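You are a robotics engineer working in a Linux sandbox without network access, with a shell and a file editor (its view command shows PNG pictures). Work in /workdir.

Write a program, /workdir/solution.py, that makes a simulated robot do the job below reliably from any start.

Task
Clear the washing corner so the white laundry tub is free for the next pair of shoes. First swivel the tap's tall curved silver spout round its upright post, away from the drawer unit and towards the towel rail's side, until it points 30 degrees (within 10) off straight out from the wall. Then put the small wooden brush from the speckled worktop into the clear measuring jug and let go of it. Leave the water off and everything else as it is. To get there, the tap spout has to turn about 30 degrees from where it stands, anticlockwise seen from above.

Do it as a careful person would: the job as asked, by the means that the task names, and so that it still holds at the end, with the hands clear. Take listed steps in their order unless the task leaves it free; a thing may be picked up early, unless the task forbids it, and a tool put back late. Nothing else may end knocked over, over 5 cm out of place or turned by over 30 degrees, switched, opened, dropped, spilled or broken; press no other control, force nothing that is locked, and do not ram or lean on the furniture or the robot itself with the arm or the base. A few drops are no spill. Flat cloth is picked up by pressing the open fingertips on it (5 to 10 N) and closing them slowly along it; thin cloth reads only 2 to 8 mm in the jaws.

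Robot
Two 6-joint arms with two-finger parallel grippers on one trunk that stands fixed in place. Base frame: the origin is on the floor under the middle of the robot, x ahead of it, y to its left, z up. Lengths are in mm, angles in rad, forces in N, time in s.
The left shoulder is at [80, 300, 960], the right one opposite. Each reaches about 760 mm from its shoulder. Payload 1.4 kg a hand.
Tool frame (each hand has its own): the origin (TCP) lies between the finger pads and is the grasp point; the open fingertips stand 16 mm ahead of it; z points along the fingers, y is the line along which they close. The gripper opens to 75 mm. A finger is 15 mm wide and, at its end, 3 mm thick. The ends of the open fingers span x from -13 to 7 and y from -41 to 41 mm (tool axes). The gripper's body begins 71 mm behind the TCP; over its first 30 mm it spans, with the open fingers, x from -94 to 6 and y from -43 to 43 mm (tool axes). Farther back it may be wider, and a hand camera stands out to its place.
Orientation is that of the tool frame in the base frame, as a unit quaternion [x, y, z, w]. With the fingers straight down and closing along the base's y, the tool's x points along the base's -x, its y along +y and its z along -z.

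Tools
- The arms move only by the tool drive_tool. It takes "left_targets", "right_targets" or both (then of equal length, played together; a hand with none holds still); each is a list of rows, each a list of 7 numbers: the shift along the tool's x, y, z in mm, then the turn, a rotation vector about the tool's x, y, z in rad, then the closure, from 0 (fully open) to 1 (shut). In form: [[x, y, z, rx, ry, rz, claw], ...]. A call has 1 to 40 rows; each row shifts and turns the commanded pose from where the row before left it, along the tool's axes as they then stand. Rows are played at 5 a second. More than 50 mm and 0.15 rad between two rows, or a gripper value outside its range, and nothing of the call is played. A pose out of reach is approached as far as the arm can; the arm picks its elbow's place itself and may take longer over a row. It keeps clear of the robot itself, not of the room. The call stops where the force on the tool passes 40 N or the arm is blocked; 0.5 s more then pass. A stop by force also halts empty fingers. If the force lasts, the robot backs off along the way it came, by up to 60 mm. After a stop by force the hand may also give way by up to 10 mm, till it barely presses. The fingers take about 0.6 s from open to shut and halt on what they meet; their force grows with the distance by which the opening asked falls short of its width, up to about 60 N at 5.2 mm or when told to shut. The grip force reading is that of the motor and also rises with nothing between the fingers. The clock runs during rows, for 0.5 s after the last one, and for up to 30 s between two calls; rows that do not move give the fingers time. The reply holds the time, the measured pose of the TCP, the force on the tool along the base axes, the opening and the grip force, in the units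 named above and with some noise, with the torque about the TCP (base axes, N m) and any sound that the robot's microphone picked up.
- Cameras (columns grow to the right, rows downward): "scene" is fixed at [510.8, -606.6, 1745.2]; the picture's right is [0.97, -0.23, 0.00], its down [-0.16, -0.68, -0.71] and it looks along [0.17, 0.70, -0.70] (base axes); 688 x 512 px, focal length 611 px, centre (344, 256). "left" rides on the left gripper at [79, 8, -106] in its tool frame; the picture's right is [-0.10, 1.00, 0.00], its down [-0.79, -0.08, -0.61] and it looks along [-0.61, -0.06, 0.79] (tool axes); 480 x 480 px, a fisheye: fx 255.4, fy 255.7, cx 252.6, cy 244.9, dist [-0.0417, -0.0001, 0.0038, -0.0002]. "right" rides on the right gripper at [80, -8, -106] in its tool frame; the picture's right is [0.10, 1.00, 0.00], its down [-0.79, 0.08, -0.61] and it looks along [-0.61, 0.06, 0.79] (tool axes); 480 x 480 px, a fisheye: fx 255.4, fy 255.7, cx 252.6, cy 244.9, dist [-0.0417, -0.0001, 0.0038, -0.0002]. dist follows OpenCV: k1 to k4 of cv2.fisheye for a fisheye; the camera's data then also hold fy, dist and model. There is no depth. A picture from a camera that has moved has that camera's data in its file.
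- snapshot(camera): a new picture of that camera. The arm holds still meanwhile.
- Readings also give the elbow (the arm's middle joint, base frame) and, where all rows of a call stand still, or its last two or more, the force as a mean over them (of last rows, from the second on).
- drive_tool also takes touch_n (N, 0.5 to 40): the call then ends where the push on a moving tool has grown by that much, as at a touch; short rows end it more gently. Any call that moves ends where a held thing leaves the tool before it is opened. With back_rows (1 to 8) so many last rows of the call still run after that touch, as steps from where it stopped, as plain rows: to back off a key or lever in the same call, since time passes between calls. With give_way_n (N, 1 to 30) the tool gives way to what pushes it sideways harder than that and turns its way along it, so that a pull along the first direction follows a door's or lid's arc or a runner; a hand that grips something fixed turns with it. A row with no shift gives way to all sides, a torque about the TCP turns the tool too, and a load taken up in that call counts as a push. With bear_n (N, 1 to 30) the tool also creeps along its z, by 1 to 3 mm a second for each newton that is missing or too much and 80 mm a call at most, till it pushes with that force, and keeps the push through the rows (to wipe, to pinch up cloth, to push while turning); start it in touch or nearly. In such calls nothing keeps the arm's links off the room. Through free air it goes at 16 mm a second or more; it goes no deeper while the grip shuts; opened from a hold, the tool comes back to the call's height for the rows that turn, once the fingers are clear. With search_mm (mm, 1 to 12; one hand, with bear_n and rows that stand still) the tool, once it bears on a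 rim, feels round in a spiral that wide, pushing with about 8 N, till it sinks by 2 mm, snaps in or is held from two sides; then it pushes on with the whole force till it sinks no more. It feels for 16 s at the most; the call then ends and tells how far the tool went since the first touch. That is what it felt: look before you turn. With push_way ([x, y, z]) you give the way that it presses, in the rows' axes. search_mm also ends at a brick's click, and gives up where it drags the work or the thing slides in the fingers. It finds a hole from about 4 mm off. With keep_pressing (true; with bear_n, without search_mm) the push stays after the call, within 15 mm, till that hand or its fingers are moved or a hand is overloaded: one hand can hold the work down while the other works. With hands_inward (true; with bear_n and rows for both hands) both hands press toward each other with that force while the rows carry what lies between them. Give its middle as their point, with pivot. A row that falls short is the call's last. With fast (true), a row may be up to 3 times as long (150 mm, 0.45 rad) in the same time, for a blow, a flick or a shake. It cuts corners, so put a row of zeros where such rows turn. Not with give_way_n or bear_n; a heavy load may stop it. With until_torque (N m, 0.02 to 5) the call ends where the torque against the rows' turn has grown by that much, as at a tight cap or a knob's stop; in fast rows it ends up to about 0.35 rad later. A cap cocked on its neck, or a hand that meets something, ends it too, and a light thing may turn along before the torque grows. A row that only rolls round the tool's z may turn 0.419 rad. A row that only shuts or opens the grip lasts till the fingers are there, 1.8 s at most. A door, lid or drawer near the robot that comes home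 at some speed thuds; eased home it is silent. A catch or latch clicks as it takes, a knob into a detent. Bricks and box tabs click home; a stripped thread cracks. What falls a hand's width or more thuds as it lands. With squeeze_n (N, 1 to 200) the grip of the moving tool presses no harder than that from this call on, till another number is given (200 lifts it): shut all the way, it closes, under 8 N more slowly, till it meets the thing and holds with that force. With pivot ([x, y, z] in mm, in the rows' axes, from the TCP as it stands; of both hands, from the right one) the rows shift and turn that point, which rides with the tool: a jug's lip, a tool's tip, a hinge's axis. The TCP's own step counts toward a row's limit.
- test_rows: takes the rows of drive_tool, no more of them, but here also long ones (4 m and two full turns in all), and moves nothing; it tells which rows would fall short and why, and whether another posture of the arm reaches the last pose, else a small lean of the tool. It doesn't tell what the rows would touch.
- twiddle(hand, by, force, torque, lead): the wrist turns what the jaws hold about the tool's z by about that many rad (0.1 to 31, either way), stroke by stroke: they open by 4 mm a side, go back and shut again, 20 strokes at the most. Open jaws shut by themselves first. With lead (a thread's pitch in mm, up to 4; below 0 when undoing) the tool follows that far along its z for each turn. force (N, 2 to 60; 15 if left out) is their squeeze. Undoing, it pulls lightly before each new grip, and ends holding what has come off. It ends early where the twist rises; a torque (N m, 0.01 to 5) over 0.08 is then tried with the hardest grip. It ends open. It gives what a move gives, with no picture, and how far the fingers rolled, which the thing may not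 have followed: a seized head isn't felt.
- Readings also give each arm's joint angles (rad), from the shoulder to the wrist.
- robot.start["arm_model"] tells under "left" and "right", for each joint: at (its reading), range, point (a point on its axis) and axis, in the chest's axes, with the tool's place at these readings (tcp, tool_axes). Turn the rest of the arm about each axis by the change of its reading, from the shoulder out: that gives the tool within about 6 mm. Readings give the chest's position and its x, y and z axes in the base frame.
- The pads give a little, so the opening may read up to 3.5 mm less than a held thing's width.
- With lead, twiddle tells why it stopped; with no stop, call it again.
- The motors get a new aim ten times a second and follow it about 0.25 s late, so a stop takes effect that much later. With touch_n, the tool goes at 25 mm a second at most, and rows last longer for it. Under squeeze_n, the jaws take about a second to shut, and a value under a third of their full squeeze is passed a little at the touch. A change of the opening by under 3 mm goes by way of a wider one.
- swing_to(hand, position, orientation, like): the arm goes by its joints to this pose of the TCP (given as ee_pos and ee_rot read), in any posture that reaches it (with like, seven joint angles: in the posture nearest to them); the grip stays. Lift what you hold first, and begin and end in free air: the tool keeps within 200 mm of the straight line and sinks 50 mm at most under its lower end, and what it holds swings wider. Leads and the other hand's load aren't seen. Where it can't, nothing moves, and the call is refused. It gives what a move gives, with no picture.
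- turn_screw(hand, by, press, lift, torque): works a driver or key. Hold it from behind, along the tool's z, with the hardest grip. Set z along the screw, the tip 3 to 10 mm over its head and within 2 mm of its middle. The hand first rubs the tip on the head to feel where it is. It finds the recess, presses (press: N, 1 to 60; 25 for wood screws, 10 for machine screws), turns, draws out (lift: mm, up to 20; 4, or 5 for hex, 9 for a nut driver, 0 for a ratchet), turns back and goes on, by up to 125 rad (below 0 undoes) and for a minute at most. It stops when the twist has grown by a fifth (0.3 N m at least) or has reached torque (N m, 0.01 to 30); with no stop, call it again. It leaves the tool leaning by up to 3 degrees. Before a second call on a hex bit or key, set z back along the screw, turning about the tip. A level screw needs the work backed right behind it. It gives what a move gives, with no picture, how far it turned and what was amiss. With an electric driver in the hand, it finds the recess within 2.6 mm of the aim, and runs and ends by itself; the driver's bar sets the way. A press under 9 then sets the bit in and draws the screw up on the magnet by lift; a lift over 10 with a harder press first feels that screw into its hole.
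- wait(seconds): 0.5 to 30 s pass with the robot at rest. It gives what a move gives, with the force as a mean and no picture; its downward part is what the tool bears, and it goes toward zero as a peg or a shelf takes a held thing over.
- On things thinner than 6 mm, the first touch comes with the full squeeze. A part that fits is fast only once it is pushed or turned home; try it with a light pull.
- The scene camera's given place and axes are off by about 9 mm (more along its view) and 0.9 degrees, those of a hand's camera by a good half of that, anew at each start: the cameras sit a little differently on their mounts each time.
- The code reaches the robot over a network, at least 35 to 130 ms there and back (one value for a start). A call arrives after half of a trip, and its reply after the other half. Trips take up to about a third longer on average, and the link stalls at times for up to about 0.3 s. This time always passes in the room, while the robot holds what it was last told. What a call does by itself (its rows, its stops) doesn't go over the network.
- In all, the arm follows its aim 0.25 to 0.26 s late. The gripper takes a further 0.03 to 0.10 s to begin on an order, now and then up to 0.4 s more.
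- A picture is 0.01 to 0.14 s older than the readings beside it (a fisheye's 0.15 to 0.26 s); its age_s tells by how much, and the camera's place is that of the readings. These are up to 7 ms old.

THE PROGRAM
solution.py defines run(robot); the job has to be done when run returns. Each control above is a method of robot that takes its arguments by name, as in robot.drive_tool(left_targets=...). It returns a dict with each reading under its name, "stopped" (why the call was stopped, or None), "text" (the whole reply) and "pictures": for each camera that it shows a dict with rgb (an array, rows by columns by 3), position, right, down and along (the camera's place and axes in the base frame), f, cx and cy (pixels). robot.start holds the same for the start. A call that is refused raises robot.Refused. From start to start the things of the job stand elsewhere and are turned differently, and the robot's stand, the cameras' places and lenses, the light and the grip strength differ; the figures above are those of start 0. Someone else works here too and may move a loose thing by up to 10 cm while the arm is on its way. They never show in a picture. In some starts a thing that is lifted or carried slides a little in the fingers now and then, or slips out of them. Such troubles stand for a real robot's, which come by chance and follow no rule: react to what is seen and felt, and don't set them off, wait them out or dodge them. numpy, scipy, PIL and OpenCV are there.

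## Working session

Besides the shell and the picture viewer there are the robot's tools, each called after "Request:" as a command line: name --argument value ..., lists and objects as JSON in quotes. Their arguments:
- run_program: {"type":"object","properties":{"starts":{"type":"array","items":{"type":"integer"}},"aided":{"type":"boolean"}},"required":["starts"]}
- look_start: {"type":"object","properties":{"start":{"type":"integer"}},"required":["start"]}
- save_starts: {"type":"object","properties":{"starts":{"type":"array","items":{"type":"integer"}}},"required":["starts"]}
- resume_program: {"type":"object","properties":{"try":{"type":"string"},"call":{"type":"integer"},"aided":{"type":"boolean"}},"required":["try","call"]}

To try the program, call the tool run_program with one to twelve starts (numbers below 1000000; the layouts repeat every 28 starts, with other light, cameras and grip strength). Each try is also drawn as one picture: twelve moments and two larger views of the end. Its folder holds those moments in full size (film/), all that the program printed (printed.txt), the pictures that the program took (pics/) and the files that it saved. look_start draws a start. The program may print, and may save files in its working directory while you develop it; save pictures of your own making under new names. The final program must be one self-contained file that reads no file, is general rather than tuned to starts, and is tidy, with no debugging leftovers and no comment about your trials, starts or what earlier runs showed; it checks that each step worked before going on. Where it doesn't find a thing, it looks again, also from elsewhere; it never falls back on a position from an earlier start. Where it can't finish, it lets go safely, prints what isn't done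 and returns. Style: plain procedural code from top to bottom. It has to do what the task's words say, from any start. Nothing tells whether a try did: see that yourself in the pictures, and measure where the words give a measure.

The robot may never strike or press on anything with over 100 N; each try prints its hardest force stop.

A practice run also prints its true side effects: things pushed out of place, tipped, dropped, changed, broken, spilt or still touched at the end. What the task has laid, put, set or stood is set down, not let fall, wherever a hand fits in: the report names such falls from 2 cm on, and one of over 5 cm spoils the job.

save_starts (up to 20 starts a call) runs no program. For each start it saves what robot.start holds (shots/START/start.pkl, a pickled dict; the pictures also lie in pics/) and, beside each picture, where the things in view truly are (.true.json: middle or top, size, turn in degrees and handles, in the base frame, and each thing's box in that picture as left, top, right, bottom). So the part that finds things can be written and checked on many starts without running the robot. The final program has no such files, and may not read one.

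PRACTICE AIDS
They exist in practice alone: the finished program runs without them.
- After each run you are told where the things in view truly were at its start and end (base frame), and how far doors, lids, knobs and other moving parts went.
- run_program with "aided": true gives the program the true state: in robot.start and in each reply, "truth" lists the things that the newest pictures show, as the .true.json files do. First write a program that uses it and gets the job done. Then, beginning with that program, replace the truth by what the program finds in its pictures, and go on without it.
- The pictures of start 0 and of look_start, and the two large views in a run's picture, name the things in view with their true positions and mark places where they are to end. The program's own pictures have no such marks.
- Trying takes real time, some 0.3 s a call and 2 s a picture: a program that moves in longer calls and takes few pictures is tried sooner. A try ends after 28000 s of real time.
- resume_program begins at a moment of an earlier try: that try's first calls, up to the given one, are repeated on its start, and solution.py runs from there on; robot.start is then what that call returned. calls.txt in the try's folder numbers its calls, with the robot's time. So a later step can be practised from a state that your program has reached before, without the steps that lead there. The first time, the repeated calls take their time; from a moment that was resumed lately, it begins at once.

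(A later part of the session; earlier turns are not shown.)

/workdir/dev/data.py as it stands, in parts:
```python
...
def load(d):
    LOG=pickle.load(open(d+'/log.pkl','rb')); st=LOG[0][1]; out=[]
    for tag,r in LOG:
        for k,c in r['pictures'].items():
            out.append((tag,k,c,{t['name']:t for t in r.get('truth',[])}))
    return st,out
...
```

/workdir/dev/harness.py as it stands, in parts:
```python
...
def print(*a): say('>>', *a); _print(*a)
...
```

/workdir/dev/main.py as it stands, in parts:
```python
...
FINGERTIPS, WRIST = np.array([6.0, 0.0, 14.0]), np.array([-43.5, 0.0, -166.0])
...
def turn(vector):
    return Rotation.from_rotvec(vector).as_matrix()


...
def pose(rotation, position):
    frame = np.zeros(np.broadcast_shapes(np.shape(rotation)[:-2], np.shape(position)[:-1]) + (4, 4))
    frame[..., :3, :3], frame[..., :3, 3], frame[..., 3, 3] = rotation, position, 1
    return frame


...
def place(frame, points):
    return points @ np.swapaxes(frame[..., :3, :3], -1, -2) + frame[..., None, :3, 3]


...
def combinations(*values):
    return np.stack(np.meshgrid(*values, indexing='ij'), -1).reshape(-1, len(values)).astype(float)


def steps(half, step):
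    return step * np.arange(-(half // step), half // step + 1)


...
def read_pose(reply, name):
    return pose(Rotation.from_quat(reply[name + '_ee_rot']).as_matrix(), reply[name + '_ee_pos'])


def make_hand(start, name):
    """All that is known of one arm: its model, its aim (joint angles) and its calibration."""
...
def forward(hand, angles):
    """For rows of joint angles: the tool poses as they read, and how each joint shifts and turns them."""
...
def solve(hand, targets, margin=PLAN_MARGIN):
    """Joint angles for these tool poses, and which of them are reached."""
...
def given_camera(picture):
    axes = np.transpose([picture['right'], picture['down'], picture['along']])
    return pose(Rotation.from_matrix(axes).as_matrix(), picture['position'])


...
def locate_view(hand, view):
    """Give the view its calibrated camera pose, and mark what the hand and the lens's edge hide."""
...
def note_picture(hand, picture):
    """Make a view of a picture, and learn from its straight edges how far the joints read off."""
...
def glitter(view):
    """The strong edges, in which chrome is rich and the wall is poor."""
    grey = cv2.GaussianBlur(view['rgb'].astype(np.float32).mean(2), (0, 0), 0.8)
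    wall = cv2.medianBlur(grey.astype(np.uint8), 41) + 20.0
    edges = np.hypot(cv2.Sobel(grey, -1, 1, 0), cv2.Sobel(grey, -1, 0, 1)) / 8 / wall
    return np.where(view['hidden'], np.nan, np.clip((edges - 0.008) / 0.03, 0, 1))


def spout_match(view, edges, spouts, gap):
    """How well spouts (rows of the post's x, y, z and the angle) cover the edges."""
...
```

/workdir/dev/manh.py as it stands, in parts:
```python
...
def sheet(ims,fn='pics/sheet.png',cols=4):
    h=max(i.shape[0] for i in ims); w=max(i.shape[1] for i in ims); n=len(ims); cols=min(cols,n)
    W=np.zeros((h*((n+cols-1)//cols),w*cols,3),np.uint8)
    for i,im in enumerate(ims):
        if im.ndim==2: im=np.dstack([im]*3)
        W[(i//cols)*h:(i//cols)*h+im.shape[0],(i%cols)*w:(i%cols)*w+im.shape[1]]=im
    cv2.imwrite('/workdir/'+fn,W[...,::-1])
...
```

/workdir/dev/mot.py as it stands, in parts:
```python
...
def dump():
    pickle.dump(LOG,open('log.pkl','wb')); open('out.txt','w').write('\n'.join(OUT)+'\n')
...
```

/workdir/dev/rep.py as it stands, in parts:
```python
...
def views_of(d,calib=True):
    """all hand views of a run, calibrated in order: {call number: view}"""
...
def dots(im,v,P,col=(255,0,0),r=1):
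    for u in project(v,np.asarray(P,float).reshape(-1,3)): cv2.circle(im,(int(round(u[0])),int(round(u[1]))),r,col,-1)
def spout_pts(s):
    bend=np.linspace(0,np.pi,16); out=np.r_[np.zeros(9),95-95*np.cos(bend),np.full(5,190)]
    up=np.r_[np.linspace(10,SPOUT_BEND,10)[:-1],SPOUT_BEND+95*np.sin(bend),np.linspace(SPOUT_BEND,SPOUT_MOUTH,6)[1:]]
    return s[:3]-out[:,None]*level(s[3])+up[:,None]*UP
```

View /workdir/runs/013_start77/film.png

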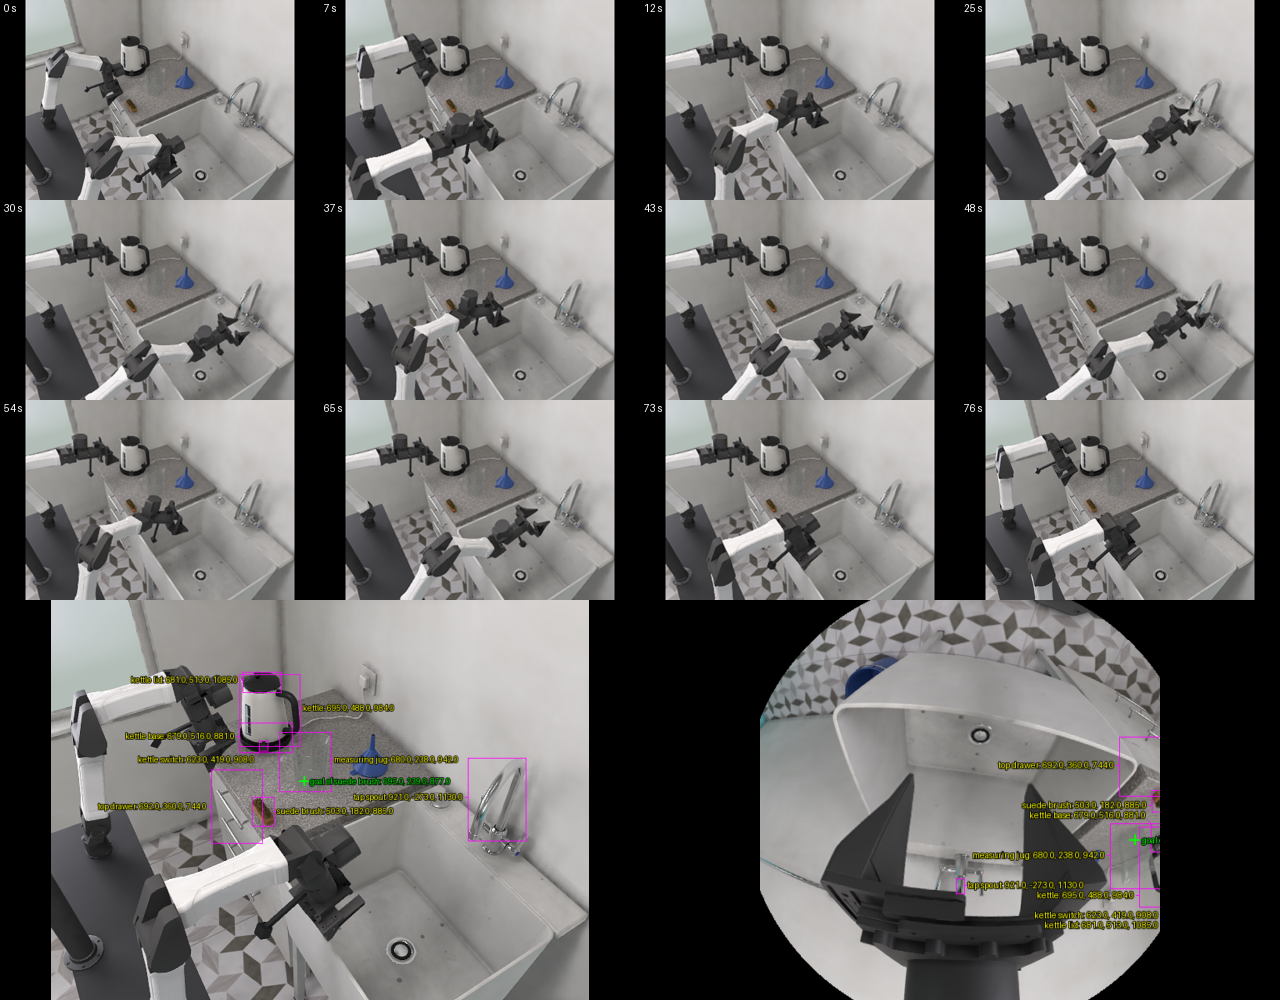

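```bash
cd /workdir && cat > dev/t40.py <<'E'
import pickle,sys,numpy as np
sys.path.insert(0,'dev'); import main as M
np.set_printoptions(precision=3,suppress=True,linewidth=200)
d=sys.argv[1]; name=sys.argv[2]; a,b=int(sys.argv[3]),int(sys.argv[4])
L=pickle.load(open(d+'/log.pkl','rb'))
h=M.make_hand(L[0][2],name)
cmd=M.forward(h,h['rest'][None])[0][0]
from scipy.spatial.transform import Rotation as R
h['offsets']*=0
for i,(n,k,o) in enumerate(L):
    if n=='drive_tool' and name+'_targets' in k:
        for r in k[name+'_targets']:
            cmd=cmd@M.pose(M.turn(np.array(r[3:6])),np.array(r[:3]))
        q=M.solve(h,cmd,0)[0][0]
        if a<=i<=b: print(i,'cmd',cmd[:3,3].round(),'got',np.round(o[name+'_ee_pos']),'qcmd',q,'q',np.array(o[name+'_joint angles'])[[0,1,3,4,5,6]], o['stopped'] and 'STOP' or '')
        if o['stopped']: cmd=M.read_pose(o,name)
print(h['limits'])
E
python3 dev/t40.py runs/013_start77 right 1 44; python3 dev/t40.py runs/013_start76 right 9 24
```

```text
1 cmd [ 399. -300. 1033.] got [ 399. -300. 1028.] qcmd [ 0.005  0.297  1.253  1.419  1.578 -0.003] q [ 0.002  0.3    1.271  1.408  1.576 -0.007] 
2 cmd [ 494. -300. 1137.] got [ 496. -298. 1136.] qcmd [-0.008 -0.219  1.932  0.125  1.566  0.058] q [-0.003 -0.209  1.922  0.134  1.567  0.054] 
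7 cmd [ 615. -184. 1068.] got [ 611. -187. 1065.] qcmd [ 0.365  0.381  1.553 -0.055  2.185  0.184] q [ 0.36   0.367  1.576 -0.056  2.175  0.176] 
9 cmd [ 613. -446. 1070.] got [ 609. -447. 1073.] qcmd [-0.441  0.435  1.47  -0.015  0.876 -0.084] q [-0.443  0.419  1.487 -0.021  0.883 -0.075] 
11 cmd [ 757. -254. 1044.] got [ 754. -253. 1044.] qcmd [ 0.059  0.869  1.335 -0.854  1.557  0.063] q [ 0.059  0.85   1.351 -0.84   1.553  0.058] 
13 cmd [ 823. -250. 1065.] got [ 826. -250. 1048.] qcmd [ 0.059  1.228  0.559 -0.437  1.558  0.063] q [ 0.059  1.257  0.531 -0.401  1.555  0.058] 
14 cmd [ 824. -274. 1065.] got [ 824. -272. 1067.] qcmd [ 0.027  1.225  0.564 -0.439  1.559  0.063] q [ 0.031  1.23   0.55  -0.438  1.559  0.061] 
15 cmd [ 826. -311. 1065.] got [ 827. -301. 1060.] qcmd [-0.021  1.25   0.514 -0.415  1.557  0.063] q [-0.01   1.257  0.515 -0.41   1.548  0.065] 
16 cmd [ 827. -350. 1062.] got [ 828. -346. 1054.] qcmd [-0.074  1.281  0.463 -0.394  1.548  0.066] q [-0.07   1.292  0.468 -0.4    1.539  0.068] 
17 cmd [ 825. -362. 1059.] got [ 826. -359. 1055.] qcmd [-0.087  1.263  0.511 -0.424  1.557  0.063] q [-0.086  1.271  0.504 -0.415  1.552  0.066] 
18 cmd [ 826. -368. 1058.] got [ 827. -365. 1055.] qcmd [-0.095  1.283  0.475 -0.409  1.559  0.062] q [-0.091  1.29   0.466 -0.396  1.557  0.066] 
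19 cmd [ 826. -369. 1058.] got [ 828. -367. 1046.] qcmd [-0.097  1.283  0.475 -0.409  1.558  0.063] q [-0.094  1.309  0.445 -0.38   1.557  0.066] 
20 cmd [ 819. -347. 1044.] got [ 816. -348. 1062.] qcmd [-0.06   1.188  0.697 -0.51   1.591  0.055] q [-0.065  1.157  0.721 -0.541  1.588  0.063] 
21 cmd [ 752. -341. 1024.] got [ 746. -342.  984.] qcmd [-0.057  0.869  1.392 -0.887  1.594  0.054] q [-0.059  0.89   1.443 -0.874  1.593  0.063] STOP
22 cmd [ 617. -184. 1067.] got [ 618. -183. 1064.] qcmd [ 0.36   0.384  1.552 -0.06   2.173  0.181] q [ 0.363  0.389  1.576 -0.113  2.173  0.157] 
24 cmd [ 616. -447. 1069.] got [ 616. -445. 1080.] qcmd [-0.441  0.451  1.449 -0.009  0.871 -0.087] q [-0.438  0.433  1.464 -0.044  0.874 -0.065] 
26 cmd [ 763. -302. 1045.] got [ 763. -302. 1058.] qcmd [-0.011  0.887  1.298 -0.837  1.554  0.063] q [-0.012  0.873  1.286 -0.826  1.55   0.059] 
28 cmd [ 829. -302. 1064.] got [ 833. -302. 1046.] qcmd [-0.01   1.296  0.426 -0.373  1.555  0.063] q [-0.01   1.377  0.302 -0.295  1.55   0.059] 
29 cmd [ 831. -327. 1065.] got [ 824. -323. 1113.] qcmd [-0.043  1.331  0.4   -0.336  1.554  0.063] q [-0.037  1.319  0.272 -0.332  1.552  0.059] STOP
30 cmd [ 823. -303. 1110.] got [ 832. -306. 1054.] qcmd [-0.003  1.266  0.4   -0.4    1.589  0.043] q [-0.009  1.344  0.361 -0.347  1.581  0.051] 
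31 cmd [ 758. -302. 1083.] got [ 754. -305. 1080.] qcmd [ 0.     0.849  1.301 -0.891  1.592  0.042] q [-0.007  0.838  1.333 -0.909  1.585  0.051] 
32 cmd [ 623. -182. 1069.] got [ 623. -184. 1040.] qcmd [ 0.361  0.413  1.504 -0.04   2.183  0.185] q [ 0.353  0.443  1.524 -0.023  2.166  0.194] 
34 cmd [ 620. -445. 1071.] got [ 620. -446. 1063.] qcmd [-0.431  0.457  1.434 -0.008  0.889 -0.079] q [-0.428  0.464  1.433  0.021  0.908 -0.089] 
36 cmd [ 759. -301. 1089.] got [ 759. -302. 1075.] qcmd [-0.007  0.81   1.258 -0.721  1.566  0.06 ] q [-0.01   0.813  1.265 -0.693  1.557  0.056] 
38 cmd [ 826. -302. 1109.] got [ 827. -303. 1071.] qcmd [-0.008  1.318  0.4   -0.177  1.566  0.06 ] q [-0.01   1.318  0.288 -0.188  1.56   0.056] 
39 cmd [ 748. -301. 1132.] got [ 742. -303. 1124.] qcmd [-0.008  0.753  1.28  -0.785  1.561  0.067] q [-0.01   0.73   1.342 -0.812  1.559  0.066] 
40 cmd [ 614. -182. 1101.] got [ 614. -182. 1088.] qcmd [ 0.373  0.336  1.577 -0.153  2.195  0.149] q [ 0.37   0.346  1.59  -0.147  2.185  0.155] 
42 cmd [ 613. -445. 1101.] got [ 609. -447. 1090.] qcmd [-0.447  0.396  1.498 -0.13   0.854 -0.03 ] q [-0.452  0.394  1.508 -0.093  0.857 -0.047] 
44 cmd [ 403. -299. 1044.] got [ 401. -302. 1031.] qcmd [ 0.005  0.224  1.307  1.338  1.575 -0.003] q [-0.007  0.248  1.328  1.342  1.566 -0.017] 
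[[-2.583  3.019]
 [-1.536  2.059]
 [ 0.4    3.054]
 [-1.536  1.536]
 [ 0.035  3.107]
 [-2.059  2.059]]
9 cmd [ 602. -449. 1086.] got [ 600. -449. 1089.] qcmd [-0.45   0.361  1.564 -0.111  0.892 -0.092] q [-0.45   0.349  1.567 -0.103  0.895 -0.089] 
11 cmd [ 738. -253. 1061.] got [ 737. -254. 1063.] qcmd [ 0.071  0.805  1.46  -0.992  1.591  0.055] q [ 0.066  0.796  1.463 -0.979  1.58   0.051] 
13 cmd [ 803. -248. 1085.] got [ 800. -248. 1093.] qcmd [ 0.07   1.073  0.858 -0.658  1.587  0.059] q [ 0.068  1.051  0.88  -0.67   1.581  0.051] 
14 cmd [ 804. -272. 1085.] got [ 803. -272. 1093.] qcmd [ 0.038  1.07   0.862 -0.66   1.588  0.059] q [ 0.037  1.061  0.86  -0.661  1.581  0.058] 
15 cmd [ 806. -307. 1085.] got [ 804. -299. 1092.] qcmd [-0.009  1.082  0.839 -0.649  1.587  0.059] q [-0.002  1.072  0.845 -0.658  1.573  0.059] 
16 cmd [ 815. -347. 1085.] got [ 813. -338. 1092.] qcmd [-0.065  1.155  0.697 -0.58   1.575  0.063] q [-0.056  1.141  0.705 -0.586  1.566  0.061] 
17 cmd [ 822. -365. 1085.] got [ 821. -356. 1093.] qcmd [-0.088  1.246  0.519 -0.492  1.575  0.063] q [-0.08   1.23   0.527 -0.497  1.562  0.061] 
18 cmd [ 823. -374. 1083.] got [ 822. -363. 1092.] qcmd [-0.099  1.264  0.488 -0.479  1.575  0.063] q [-0.089  1.253  0.487 -0.483  1.559  0.061] 
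19 cmd [ 822. -376. 1083.] got [ 823. -364. 1092.] qcmd [-0.103  1.264  0.487 -0.479  1.571  0.064] q [-0.091  1.265  0.464 -0.469  1.559  0.061] 
20 cmd [ 814. -345. 1089.] got [ 816. -346. 1079.] qcmd [-0.058  1.153  0.696 -0.587  1.589  0.052] q [-0.063  1.169  0.689 -0.583  1.58   0.056] 
21 cmd [ 748. -341. 1067.] got [ 749. -342. 1056.] qcmd [-0.058  0.836  1.389 -0.964  1.589  0.052] q [-0.061  0.848  1.393 -0.963  1.581  0.056] 
22 cmd [ 602. -180. 1087.] got [ 607. -175. 1086.] qcmd [ 0.39   0.316  1.628 -0.14   2.225  0.189] q [ 0.396  0.335  1.611 -0.152  2.227  0.182] 
24 cmd [ 603. -448. 1086.] got [ 602. -449. 1090.] qcmd [-0.449  0.366  1.557 -0.106  0.889 -0.089] q [-0.447  0.358  1.555 -0.099  0.904 -0.08 ] 
[[-2.583  3.019]
 [-1.536  2.059]
 [ 0.4    3.054]
 [-1.536  1.536]
 [ 0.035  3.107]
 [-2.059  2.059]]
```

```bash
cd /workdir && cat dev/rep.py; cat runs/013_start78/calls.txt | tail -22; ls runs/013_start78/pics | tail; dmesg 2>/dev/null | tail -5; cat /sys/fs/cgroup/memory.max /sys/fs/cgroup/memory.events 2>/dev/null
```

```text
import sys,pickle,time; sys.path.insert(0,'/workdir/dev')
import numpy as np, cv2
from manh import sheet
import main as M
from main import *
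np.set_printoptions(precision=1,suppress=True,linewidth=200)
def views_of(d,calib=True):
    """all hand views of a run, calibrated in order: {call number: view}"""
    L=pickle.load(open(d+'/log.pkl','rb')); st=L[0][2]; H={n:make_hand(st,n) for n in('left','right')}; V={}; T={}; first={'left':[],'right':[]}
    for i,(n,k,r) in enumerate(L):
        for t in r.get('truth',[]) or []: T[t['name']]=t
        if n=='drive_tool':
            for nm,h in H.items():
                h['reply']=r; h['aim']=np.array(r[nm+'_joint angles'])[[0,1,3,4,5,6]]
        if n=='snapshot':
            h=H[k['camera']]; v=V[i]=note_picture(h,r['pictures'][k['camera']]); v['truth']=dict(T); v['hand']=k['camera']
            if h['mount shift'] is None: h['mount shift']=mount_shift(v); locate_view(h,v)
    return V,H,L
def dots(im,v,P,col=(255,0,0),r=1):
    for u in project(v,np.asarray(P,float).reshape(-1,3)): cv2.circle(im,(int(round(u[0])),int(round(u[1]))),r,col,-1)
def spout_pts(s):
    bend=np.linspace(0,np.pi,16); out=np.r_[np.zeros(9),95-95*np.cos(bend),np.full(5,190)]
    up=np.r_[np.linspace(10,SPOUT_BEND,10)[:-1],SPOUT_BEND+95*np.sin(bend),np.linspace(SPOUT_BEND,SPOUT_MOUTH,6)[1:]]
    return s[:3]-out[:,None]*level(s[3])+up[:,None]*UP
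23 37.4 s snapshot
24 40.0 s drive_tool
25 40.1 s snapshot
26 43.3 s drive_tool
27 43.4 s snapshot
28 45.3 s drive_tool
29 45.3 s snapshot
30 48.2 s drive_tool
31 48.2 s snapshot
32 52.2 s drive_tool
33 52.3 s snapshot
34 54.5 s drive_tool
35 59.7 s drive_tool
36 59.7 s snapshot
37 60.0 s snapshot
38 61.8 s drive_tool
39 61.8 s snapshot
40 63.5 s drive_tool
41 64.7 s drive_tool
42 67.1 s drive_tool
43 68.7 s drive_tool
44 68.7 s snapshot
041_right.json
041_right.png
045_left.json
045_left.png
046_right.json
046_right.png
048_left.json
048_left.png
054_left.json
054_left.png
```

```bash
cd /workdir && cat > solution.py <<'E'
import numpy as np
def run(robot):
    robot.snapshot(camera='right'); robot.snapshot(camera='scene')
    for i in range(16):
        r=robot.wait(seconds=0.5)
        print(r['time_s'],np.round(r['right_ee_pos']),np.array(r['right_joint angles'])[[1,3,4]])
E
cat > dev/t41.py <<'E'
import pickle,sys,numpy as np
sys.path.insert(0,'dev'); import main as M
np.set_printoptions(precision=1,suppress=True,linewidth=200)
for d in sys.argv[1:]:
    L=pickle.load(open(d+'/log.pkl','rb'))
    h=M.make_hand(L[0][2],'right'); print(d,h['points'].ravel(),h['tool'][:3,3])
    print([ (i,(M.forward(h,np.array(o['right_joint angles'])[None,[0,1,3,4,5,6]])[0][0,:3,3]-o['right_ee_pos']).round().tolist()) for i,(n,k,o) in enumerate(L[:30]) if n=='drive_tool' and i in (11,13,16,19,21,28,29)])
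E
python3 dev/t41.py runs/013_start77 runs/013_start76
```

```text
runs/013_start77 [  60.  -299.9  919.1   80.  -299.8  960.   199.2 -299.2 1195.6  441.9 -297.9 1127.1  481.3 -297.7 1053.1  441.8 -298.2 1017.8] [ 397.6 -299.5  886.9]
[(11, [0.0, -0.0, 1.0]), (13, [-0.0, -0.0, -0.0]), (16, [-0.0, 0.0, -1.0]), (19, [0.0, -0.0, 0.0]), (21, [-0.0, 0.0, 0.0]), (28, [-0.0, -0.0, -1.0]), (29, [-0.0, 0.0, -0.0])]
runs/013_start76 [  59.9 -300.   919.2   79.9 -299.9  960.1  198.3 -299.7 1196.1  440.6 -299.1 1126.   480.3 -299.1 1052.1  441.  -299.4 1016.7] [ 397.4 -300.7  885.5]
[(11, [0.0, -1.0, -1.0]), (13, [0.0, -1.0, -1.0]), (16, [-0.0, -0.0, 1.0]), (19, [-0.0, -1.0, -0.0]), (21, [-0.0, 0.0, 1.0]), (28, [0.0, -0.0, 0.0])]
```

Request:
resume_program --try "runs/013_start77" --call 16

```text
start 77: the program ran to its end; ended at 44 s after 18 calls; force stops 0; side effects: none; picture: runs/014_start77/film.png
truly, at the start (base frame, mm): tap spout middle [917.0, -250.0, 1130.0], turned to 0.0 degrees (shut 0.0, open 60.0); suede brush middle [503.0, 182.0, 885.0], turned -90.0 degrees; measuring jug middle [680.0, 238.0, 942.0], turned -178.0 degrees; kettle switch middle [623.0, 419.0, 908.0], turned to 0.0 degrees (shut 0.0, open 14.0); top drawer middle [692.0, 360.0, 744.0], slid to 0.0 (shut 0.0, open 445.0); kettle base middle [679.0, 516.0, 881.0], turned -60.0 degrees; kettle middle [695.0, 488.0, 984.0], turned -60.0 degrees; kettle lid middle [681.0, 513.0, 1085.0], turned to -0.0 degrees (shut 0.0, open 82.0); second drawer middle [692.0, 360.0, 609.0], slid to 0.0 (shut 0.0, open 445.0)
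truly, at the end (base frame, mm): tap spout middle [921.0, -273.0, 1130.0], turned to 17.1 degrees (shut 0.0, open 60.0); suede brush middle [503.0, 182.0, 885.0], turned -90.0 degrees; measuring jug middle [680.0, 238.0, 942.0], turned -178.0 degrees; cold tap middle [995.0, -314.0, 931.0], turned to -0.0 degrees (shut 0.0, open 85.0); hot tap middle [995.0, -186.0, 931.0], turned to 0.0 degrees (shut 0.0, open 85.0); kettle lid middle [681.0, 513.0, 1085.0], turned to -0.0 degrees (shut 0.0, open 82.0); kettle switch middle [623.0, 419.0, 908.0], turned to 0.0 degrees (shut 0.0, open 14.0); kettle middle [695.0, 488.0, 984.0], turned -60.0 degrees; kettle base middle [679.0, 516.0, 881.0], turned -60.0 degrees; plug middle [992.0, -30.0, 873.0], turned -90.0 degrees
truly, parts that move: tap spout turns from 0 (shut) to 60 (open) degrees: 0 at the start, 0 to 17.1 on the way, 17.1 at the end; kettle switch turns from 0 (shut) to 14 (open) degrees: 0 at the start, 0 to 0 on the way, 0 at the end; top drawer slides from 0 (shut) to 445 (open) mm: 0 at the start, 0 to 0 on the way, 0 at the end; kettle lid turns from 0 (shut) to 82 (open) degrees: -0 at the start, -0 to -0 on the way, -0 at the end; second drawer slides from 0 (shut) to 445 (open) mm: 0 at the start, 0 to 0 on the way, 0 at the end; hot tap turns from 0 (shut) to 85 (open) degrees: 0 at the start, 0 to 0 on the way, 0 at the end; cold tap turns from 0 (shut) to 85 (open) degrees: -0 at the start, -0 to -0 on the way, -0 at the end
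28.5 [ 828. -346. 1051.] [ 1.29   0.475 -0.401]
29.6 [ 828. -346. 1051.] [ 1.29   0.475 -0.401]
30.6 [ 828. -346. 1052.] [ 1.29   0.475 -0.401]
31.6 [ 828. -347. 1052.] [ 1.29   0.475 -0.401]
32.7 [ 828. -347. 1052.] [ 1.29   0.475 -0.401]
33.7 [ 828. -347. 1052.] [ 1.29   0.475 -0.401]
34.8 [ 828. -347. 1052.] [ 1.29   0.475 -0.401]
35.8 [ 828. -347. 1052.] [ 1.29   0.475 -0.401]
36.9 [ 828. -347. 1052.] [ 1.29   0.475 -0.401]
37.9 [ 828. -347. 1052.] [ 1.29   0.475 -0.401]
38.9 [ 828. -347. 1052.] [ 1.29   0.473 -0.401]
40.0 [ 828. -347. 1052.] [ 1.29   0.473 -0.401]
41.0 [ 828. -347. 1052.] [ 1.29   0.473 -0.401]
42.1 [ 828. -348. 1052.] [ 1.29   0.473 -0.401]
43.1 [ 828. -348. 1052.] [ 1.29   0.473 -0.401]
44.1 [ 828. -348. 1053.] [ 1.29   0.473 -0.401]
```

Request:
resume_program --try "runs/013_start77" --call 32

```text
start 77: the program ran to its end; ended at 71 s after 18 calls; force stops 0; side effects: none; picture: runs/015_start77/film.png
truly, at the start (base frame, mm): tap spout middle [917.0, -250.0, 1130.0], turned to 0.0 degrees (shut 0.0, open 60.0); suede brush middle [503.0, 182.0, 885.0], turned -90.0 degrees; measuring jug middle [680.0, 238.0, 942.0], turned -178.0 degrees; kettle switch middle [623.0, 419.0, 908.0], turned to 0.0 degrees (shut 0.0, open 14.0); top drawer middle [692.0, 360.0, 744.0], slid to 0.0 (shut 0.0, open 445.0); kettle base middle [679.0, 516.0, 881.0], turned -60.0 degrees; kettle middle [695.0, 488.0, 984.0], turned -60.0 degrees; kettle lid middle [681.0, 513.0, 1085.0], turned to -0.0 degrees (shut 0.0, open 82.0); second drawer middle [692.0, 360.0, 609.0], slid to 0.0 (shut 0.0, open 445.0)
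truly, at the end (base frame, mm): tap spout middle [921.0, -273.0, 1130.0], turned to 17.1 degrees (shut 0.0, open 60.0); suede brush middle [503.0, 182.0, 885.0], turned -90.0 degrees; measuring jug middle [680.0, 238.0, 942.0], turned -178.0 degrees; kettle lid middle [681.0, 513.0, 1085.0], turned to -0.0 degrees (shut 0.0, open 82.0); kettle switch middle [623.0, 419.0, 908.0], turned to 0.0 degrees (shut 0.0, open 14.0); kettle middle [695.0, 488.0, 984.0], turned -60.0 degrees; kettle base middle [679.0, 516.0, 881.0], turned -60.0 degrees; hot tap middle [995.0, -186.0, 931.0], turned to 0.0 degrees (shut 0.0, open 85.0); cold tap middle [995.0, -314.0, 931.0], turned to -0.0 degrees (shut 0.0, open 85.0)
truly, parts that move: tap spout turns from 0 (shut) to 60 (open) degrees: 0 at the start, 0 to 17.1 on the way, 17.1 at the end; kettle switch turns from 0 (shut) to 14 (open) degrees: 0 at the start, 0 to 0 on the way, 0 at the end; top drawer slides from 0 (shut) to 445 (open) mm: 0 at the start, 0 to 0 on the way, 0 at the end; kettle lid turns from 0 (shut) to 82 (open) degrees: -0 at the start, -0 to -0 on the way, -0 at the end; second drawer slides from 0 (shut) to 445 (open) mm: 0 at the start, 0 to 0 on the way, 0 at the end; cold tap turns from 0 (shut) to 85 (open) degrees: -0 at the start, -0 to -0 on the way, -0 at the end; hot tap turns from 0 (shut) to 85 (open) degrees: 0 at the start, 0 to 0 on the way, 0 at the end
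55.0 [ 624. -184. 1045.] [ 0.443  1.513 -0.023]
56.0 [ 624. -184. 1045.] [ 0.443  1.513 -0.023]
57.1 [ 625. -184. 1046.] [ 0.443  1.513 -0.023]
58.1 [ 625. -184. 1046.] [ 0.443  1.511 -0.023]
59.1 [ 625. -184. 1046.] [ 0.442  1.511 -0.023]
60.2 [ 625. -184. 1046.] [ 0.442  1.511 -0.023]
61.2 [ 625. -184. 1046.] [ 0.442  1.511 -0.023]
62.3 [ 625. -184. 1047.] [ 0.442  1.51  -0.023]
63.3 [ 625. -184. 1047.] [ 0.442  1.51  -0.023]
64.4 [ 625. -184. 1047.] [ 0.442  1.51  -0.023]
65.4 [ 625. -184. 1047.] [ 0.442  1.51  -0.023]
66.5 [ 625. -184. 1048.] [ 0.442  1.51  -0.023]
67.5 [ 625. -183. 1048.] [ 0.442  1.508 -0.023]
68.5 [ 625. -183. 1048.] [ 0.442  1.508 -0.023]
69.6 [ 625. -183. 1048.] [ 0.442  1.508 -0.023]
70.6 [ 625. -183. 1048.] [ 0.442  1.508 -0.023]
```

```bash
cd /workdir && ls runs/014_start77/pics && cat > dev/t42.py <<'E'
from rep import *
import glob
V,H,L=views_of('/workdir/runs/013_start77')
h=H['right']; print('offsets',np.degrees(h['offsets']),h['mount shift'])
for a,t,w in h['sightings']: print(np.degrees(t), 'model',np.degrees(h['offsets']@a),'sd',np.degrees(np.sqrt(np.diag(np.linalg.inv(w)))))
ims=[]
for c in (12,27,33,35):
    v=V[c]; locate_view(h,v); im=v['rgb'].copy(); t=v['truth']['tap spout']
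    dots(im,v,spout_pts(np.r_[t['pivot'],np.radians(t['now'])])); ims.append(im)
f=sorted(glob.glob('/workdir/runs/014_start77/pics/*.png'))[-2:]
for x in f:
    im=cv2.imread(x)[...,::-1]
    if im.shape[1]>500: im=cv2.resize(im[140:300,440:600],(480,480),interpolation=cv2.INTER_CUBIC)
    ims.append(im)
cv2.imwrite('/workdir/pics/sheet.png',np.vstack([np.hstack(ims[:3]),np.hstack(ims[3:6])])[...,::-1])
E
cd dev && python3 t42.py
```

```text
022_right.json
022_right.png
023_scene.json
023_scene.png
offsets [-0.1 -0.3 -0.3 -4.5  0.5 -3.4] [-5.1  0.7  4.8]
[-0.2 -5.5  3.8] model [-0.4 -5.1  3.3] sd [0.6 0.5 0.5]
[-3.3 -5.4  0.5] model [-3.4 -5.2  0.4] sd [0.5 0.6 0.6]
[-1.8 -4.2  0.4] model [-1.5 -4.   0.3] sd [0.5 0.6 0.5]
[-5.1 -6.2 -0.2] model [-5.6 -5.5  0.3] sd [0.6 0.6 0.7]
[-3.  -5.5 -1.1] model [-2.9 -5.4 -1.3] sd [0.5 0.7 0.6]
[-2.3 -3.8  0.6] model [-1.5 -4.   0.2] sd [0.5 0.6 0.5]
[-4.9 -5.8  0.4] model [-5.5 -5.5  0.2] sd [0.6 0.6 1. ]
[-3.2 -5.7 -1.4] model [-3.3 -5.2 -1.4] sd [0.6 0.7 0.6]
[-3.5 -0.1  0.7] model [-1.5 -4.   0.5] sd [0.5 0.6 0.6]
[-5.  -5.4 -0.8] model [-5.5 -5.5  0.4] sd [0.6 0.6 0.7]
[-3.4 -5.1 -1.1] model [-3.3 -5.2 -1.2] sd [0.6 0.7 0.6]
[-1.6 -4.  -0. ] model [-1.5 -4.   0. ] sd [0.5 0.6 0.6]
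[-5.2 -5.7 -1. ] model [-5.6 -5.5  0. ] sd [0.5 0.6 0.7]
```

View /workdir/pics/sheet.png

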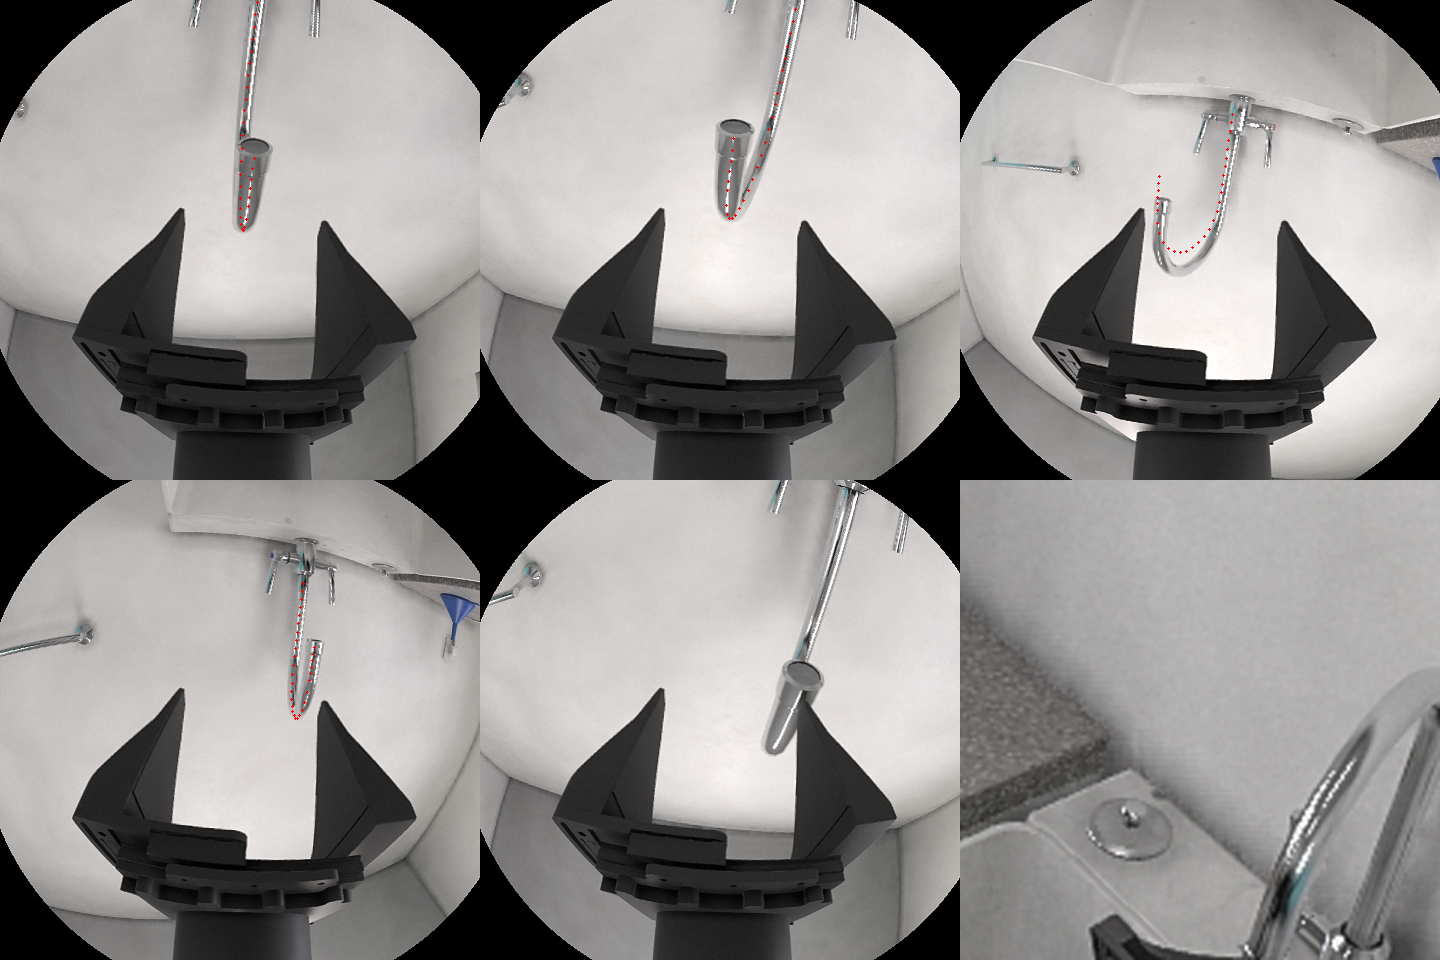

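```bash
cd /workdir/dev && cat >> t42.py <<'E'
import json
j=json.load(open('/workdir/runs/014_start77/pics/022_right.json')); j['rgb']=cv2.imread('/workdir/runs/014_start77/pics/022_right.png')[...,::-1].copy()
r=L[16][2]; h['reply']=r; h['aim']=np.array(r['right_joint angles'])[[0,1,3,4,5,6]]
v=note_picture(h,j); print('twist',np.degrees(h['sightings'][-1][1]))
print('tool',v['tool'][:3,3],v['tool'][:3,2]*100,'read',v['read'][:3,3])
print('tips',place(v['tool'],FINGERTIPS+[[0,37.5,0],[0,-37.5,0]]),'cam',v['camera'][:3,3])
P=spout_pts(np.r_[995,-250,950,np.radians(17.1)]); print('mouth',P[-1])
im=v['rgb'].copy(); dots(im,v,P); dots(im,v,place(v['tool'],FINGERTIPS+[[0,39,0],[0,-39,0]]),(0,255,0))
s=cv2.imread('/workdir/runs/014_start77/pics/023_scene.png')[...,::-1]
cv2.imwrite('/workdir/pics/sheet.png',np.hstack([cv2.resize(im[100:340,200:440],(720,720),interpolation=cv2.INTER_CUBIC),cv2.resize(s[200:380,440:620],(720,720),interpolation=cv2.INTER_CUBIC)])[...,::-1])
E
python3 t42.py | tail -6; grep -n "TRUTH tap\|#1[3-9] " ../runs/013_start76/out.txt | head -14
```

```text
[-5.2 -5.7 -1. ] model [-5.6 -5.5  0. ] sd [0.5 0.6 0.7]
twist [-3.6 -4.5 -0.5]
tool [ 806.3 -346.9 1079.2] [95.5 -4.2 29.5] read [ 828.7 -346.3 1052.6]
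tips [[ 823.1 -310.1 1077.6]
 [ 819.8 -385.  1077.5]] cam [ 731.  -350.5  978.5]
mouth [ 813.4 -305.9 1073. ]
20:   #13 21.3 r 10 [ 800. -248. 1093.] F [-8. -1.  0.] o 74.9 
21:   #14 22.9 r 5 [ 803. -272. 1093.] F [-1. -0.  0.] o 74.9 
22:   #15 24.9 r 7 [ 804. -299. 1092.] F [-8.  1.  0.] o 74.9 
23:      TRUTH tap spout [918.0, -259.0, 1130.0] None None 6.8
24:   #16 27.3 r 9 [ 813. -338. 1092.] F [-10.   1.  -0.] o 74.9 
25:      TRUTH tap spout [921.0, -276.0, 1130.0] None None 19.3
26:   #17 28.9 r 5 [ 821. -356. 1093.] F [-7.  2.  0.] o 74.9 
27:      TRUTH tap spout [925.0, -283.0, 1130.0] None None 25.3
28:   #18 30.1 r 3 [ 822. -363. 1092.] F [-5.  2.  0.] o 74.9 
29:      TRUTH tap spout [926.0, -286.0, 1130.0] None None 27.4
30:   #19 31.2 r 2 [ 823. -364. 1092.] F [-14.   2.  -1.] o 74.9 
31:      TRUTH tap spout [926.0, -286.0, 1130.0] None None 27.9
33:      TRUTH tap spout [927.0, -287.0, 1130.0] None None 28.7
```

View /workdir/pics/sheet.png

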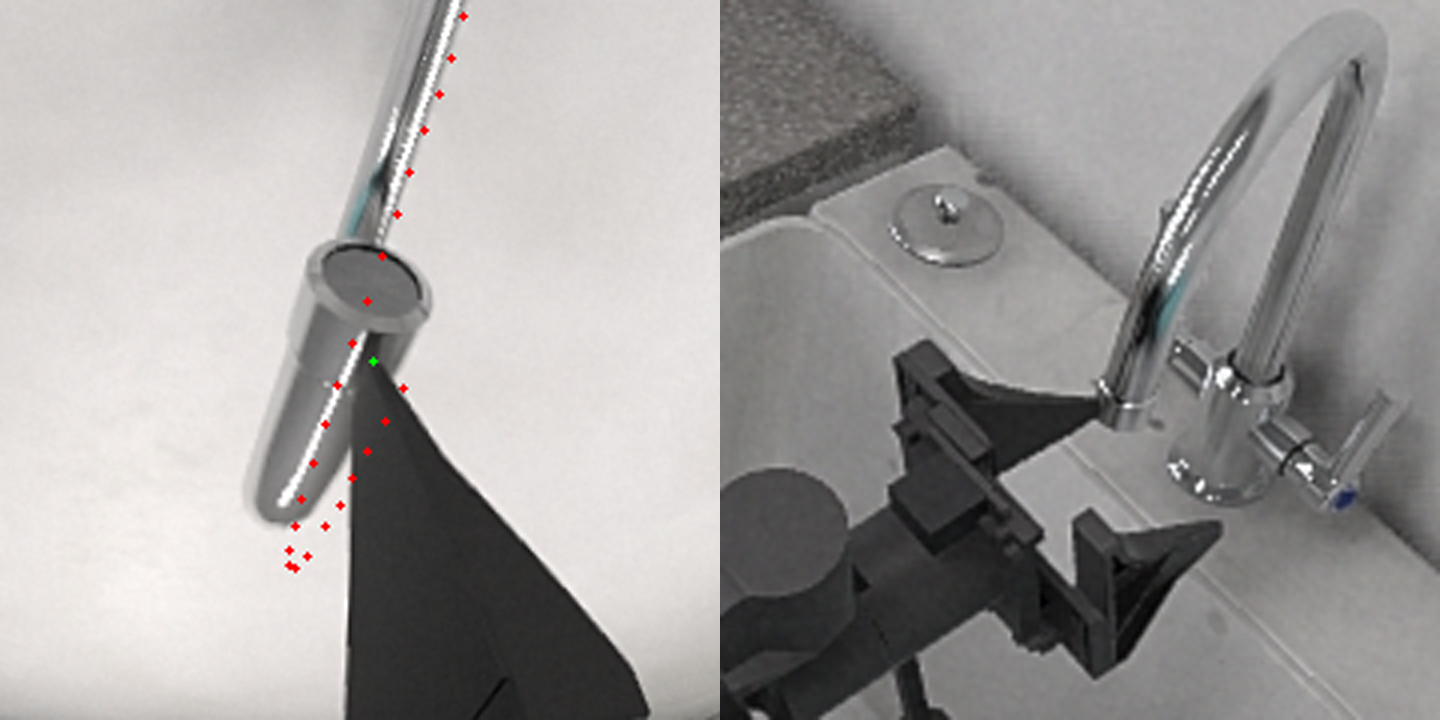

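```bash
cd /workdir/dev && cat >> t42.py <<'E'
g=np.r_[996,-249,940,np.radians(17.1)]
def fit1(v,g):
    e=glitter(v); S=g+np.c_[combinations(steps(40,2),steps(20,2),steps(30,2)),np.zeros(41*21*31)]
    sc=spout_match(v,e,S,5); return S[sc.argmax()]*[1,1,1,57.3],sc.max()
print('fit here',fit1(v,g))
for c in (8,10,12,23,25,27):
    locate_view(h,V[c]); t=V[c]['truth']['tap spout']; print(c,fit1(V[c],np.r_[996,-249,940,np.radians(t['now'])]))
js=json.load(open('/workdir/runs/014_start77/pics/023_scene.json'))
def sp(P):
    C=given_camera(js); l=(np.asarray(P,float)-C[:3,3])@C[:3,:3]; return ((l[...,:2]/l[...,2:]*js['f']+[js['cx'],js['cy']])-[440,200]+0.5)*4
print('scene tips',sp(place(v['tool'],FINGERTIPS+[[0,39,0],[0,-39,0]])),'mouth',sp([813.4,-305.9,1063]),'pivot',sp([995,-250,950]),'top',sp(spout_pts(g)[16]))
E
python3 t42.py | tail -10
```

```text
mouth [ 813.4 -305.9 1073. ]
fit here (array([1006. , -257. ,  924. ,   17.1]), np.float64(0.5848416471770589))
8 (array([ 998., -249.,  938.,    0.]), np.float64(0.800189895479254))
10 (array([1000., -247.,  940.,    0.]), np.float64(0.7237448471513309))
12 (array([ 994., -251.,  940.,    0.]), np.float64(0.7713050976741592))
23 (array([ 998. , -249. ,  946. ,   17.1]), np.float64(0.8659597606991601))
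25 (array([1012. , -237. ,  946. ,   17.1]), np.float64(0.5979325022294251))
27 (array([1006. , -249. ,  960. ,   17.1]), np.float64(0.5822471511330471))
scene tips [[401.4 387. ]
 [527.3 505.8]] mouth [374. 414.] pivot [512.6 354. ] top [563.9  49.1]
```

```bash
cd /workdir && cat > solution.py <<'E'
import numpy as np, pickle
def run(robot):
    L=[]
    def snap(r):
        L.append((r,robot.snapshot(camera='right'),robot.snapshot(camera='scene')))
        print(np.round(r['right_ee_pos']),np.array(r['right_joint angles'])[[1,3,4]])
    snap(robot.wait(seconds=1))
    for i in range(3):
        robot.drive_tool(right_targets=[[-1.5,0,-4.75,0,0,0,0]]*5)
        snap(robot.wait(seconds=1))
    pickle.dump(L,open('l.pkl','wb'))
E
```

```text
(no output)
```

Request:
resume_program --try "runs/013_start77" --call 13

```text
start 77: the program ran to its end; ended at 32 s after 15 calls; force stops 0; side effects: none; picture: runs/016_start77/film.png
truly, at the start (base frame, mm): tap spout middle [917.0, -250.0, 1130.0], turned to 0.0 degrees (shut 0.0, open 60.0); suede brush middle [503.0, 182.0, 885.0], turned -90.0 degrees; measuring jug middle [680.0, 238.0, 942.0], turned -178.0 degrees; kettle switch middle [623.0, 419.0, 908.0], turned to 0.0 degrees (shut 0.0, open 14.0); top drawer middle [692.0, 360.0, 744.0], slid to 0.0 (shut 0.0, open 445.0); kettle base middle [679.0, 516.0, 881.0], turned -60.0 degrees; kettle middle [695.0, 488.0, 984.0], turned -60.0 degrees; kettle lid middle [681.0, 513.0, 1085.0], turned to -0.0 degrees (shut 0.0, open 82.0); second drawer middle [692.0, 360.0, 609.0], slid to 0.0 (shut 0.0, open 445.0)
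truly, at the end (base frame, mm): tap spout middle [917.0, -250.0, 1130.0], turned to 0.0 degrees (shut 0.0, open 60.0); suede brush middle [503.0, 182.0, 885.0], turned -90.0 degrees; measuring jug middle [680.0, 238.0, 942.0], turned -178.0 degrees; kettle lid middle [681.0, 513.0, 1085.0], turned to -0.0 degrees (shut 0.0, open 82.0); kettle switch middle [623.0, 419.0, 908.0], turned to 0.0 degrees (shut 0.0, open 14.0); cold tap middle [995.0, -314.0, 931.0], turned to -0.0 degrees (shut 0.0, open 85.0); hot tap middle [995.0, -186.0, 931.0], turned to 0.0 degrees (shut 0.0, open 85.0); kettle middle [695.0, 488.0, 984.0], turned -60.0 degrees; kettle base middle [679.0, 516.0, 881.0], turned -60.0 degrees; plug middle [992.0, -30.0, 873.0], turned -90.0 degrees
truly, parts that move: tap spout turns from 0 (shut) to 60 (open) degrees: 0 at the start, 0 to 0 on the way, 0 at the end; kettle switch turns from 0 (shut) to 14 (open) degrees: 0 at the start, 0 to 0 on the way, 0 at the end; top drawer slides from 0 (shut) to 445 (open) mm: 0 at the start, 0 to 0 on the way, 0 at the end; kettle lid turns from 0 (shut) to 82 (open) degrees: -0 at the start, -0 to -0 on the way, -0 at the end; second drawer slides from 0 (shut) to 445 (open) mm: 0 at the start, 0 to 0 on the way, 0 at the end; hot tap turns from 0 (shut) to 85 (open) degrees: 0 at the start, 0 to 0 on the way, 0 at the end; cold tap turns from 0 (shut) to 85 (open) degrees: -0 at the start, -0 to -0 on the way, -0 at the end
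[ 827. -249. 1042.] [ 1.264  0.539 -0.412]
[ 798. -251. 1058.] [ 1.033  0.955 -0.627]
[ 776. -253. 1058.] [ 0.918  1.161 -0.709]
[ 751. -256. 1060.] [ 0.81   1.353 -0.789]
```

```bash
cd /workdir/dev && cat > t43.py <<'E'
from rep import *
V,H,L=views_of('/workdir/runs/013_start77'); h=H['right']
def fit1(v,g):
    e=glitter(v); S=g+np.c_[combinations(steps(40,2),steps(20,2),steps(30,2)),np.zeros(41*21*31)]
    sc=spout_match(v,e,S,5); return S[sc.argmax()]*[1,1,1,57.3],sc.max()
ims=[];sc=[]
g=np.r_[995,-250,940,0.]
for r,a,b in pickle.load(open('/workdir/runs/016_start77/l.pkl','rb')):
    h['reply']=r; h['aim']=np.array(r['right_joint angles'])[[0,1,3,4,5,6]]
    v=note_picture(h,a['pictures']['right']); print('twist',np.degrees(h['sightings'][-1][1]),'model',np.degrees(h['offsets']@h['sightings'][-1][0]),v['tool'][:3,3],fit1(v,g))
    im=v['rgb'].copy(); dots(im,v,spout_pts(g)); ims.append(cv2.resize(im[0:300,100:400],(400,400)))
    js=b['pictures']['scene']; C=given_camera(js)
    def sp(P):
        l=(np.asarray(P,float)-C[:3,3])@C[:3,:3]; return ((l[...,:2]/l[...,2:]*js['f']+[js['cx'],js['cy']])-[440,200]+0.5)*2.5
    s=cv2.resize(js['rgb'][200:360,440:600],(400,400),interpolation=cv2.INTER_CUBIC)
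    for u in sp(spout_pts(g)): cv2.circle(s,tuple(u.astype(int).tolist()),1,(255,0,0),-1)
    for u in sp(place(v['tool'],FINGERTIPS+[[0,39,0],[0,-39,0]])): cv2.circle(s,tuple(u.astype(int).tolist()),2,(0,255,0),-1)
    sc.append(s)
cv2.imwrite('/workdir/pics/sheet.png',np.vstack([np.hstack(ims),np.hstack(sc)])[...,::-1])
E
python3 t43.py
```

```text
twist [-2.9 -5.7 -1.1] model [-3.  -5.4 -1.2] [ 805.8 -250.3 1067.3] (array([1005., -252.,  946.,    0.]), np.float64(0.8058402957870066))
twist [-3.1 -5.8 -0.8] model [-2.9 -5.4 -1.2] [ 776.1 -251.9 1083.8] (array([ 997., -250.,  944.,    0.]), np.float64(0.7571716424102948))
twist [-2.9 -5.9 -1. ] model [-2.9 -5.5 -1.2] [ 754.8 -253.8 1084.4] (array([1001., -252.,  946.,    0.]), np.float64(0.7279589226984852))
twist [-2.9 -5.1 -2. ] model [-3.  -5.4 -1.2] [ 730.2 -256.5 1085.8] (array([1003., -252.,  952.,    0.]), np.float64(0.736452494219676))
```

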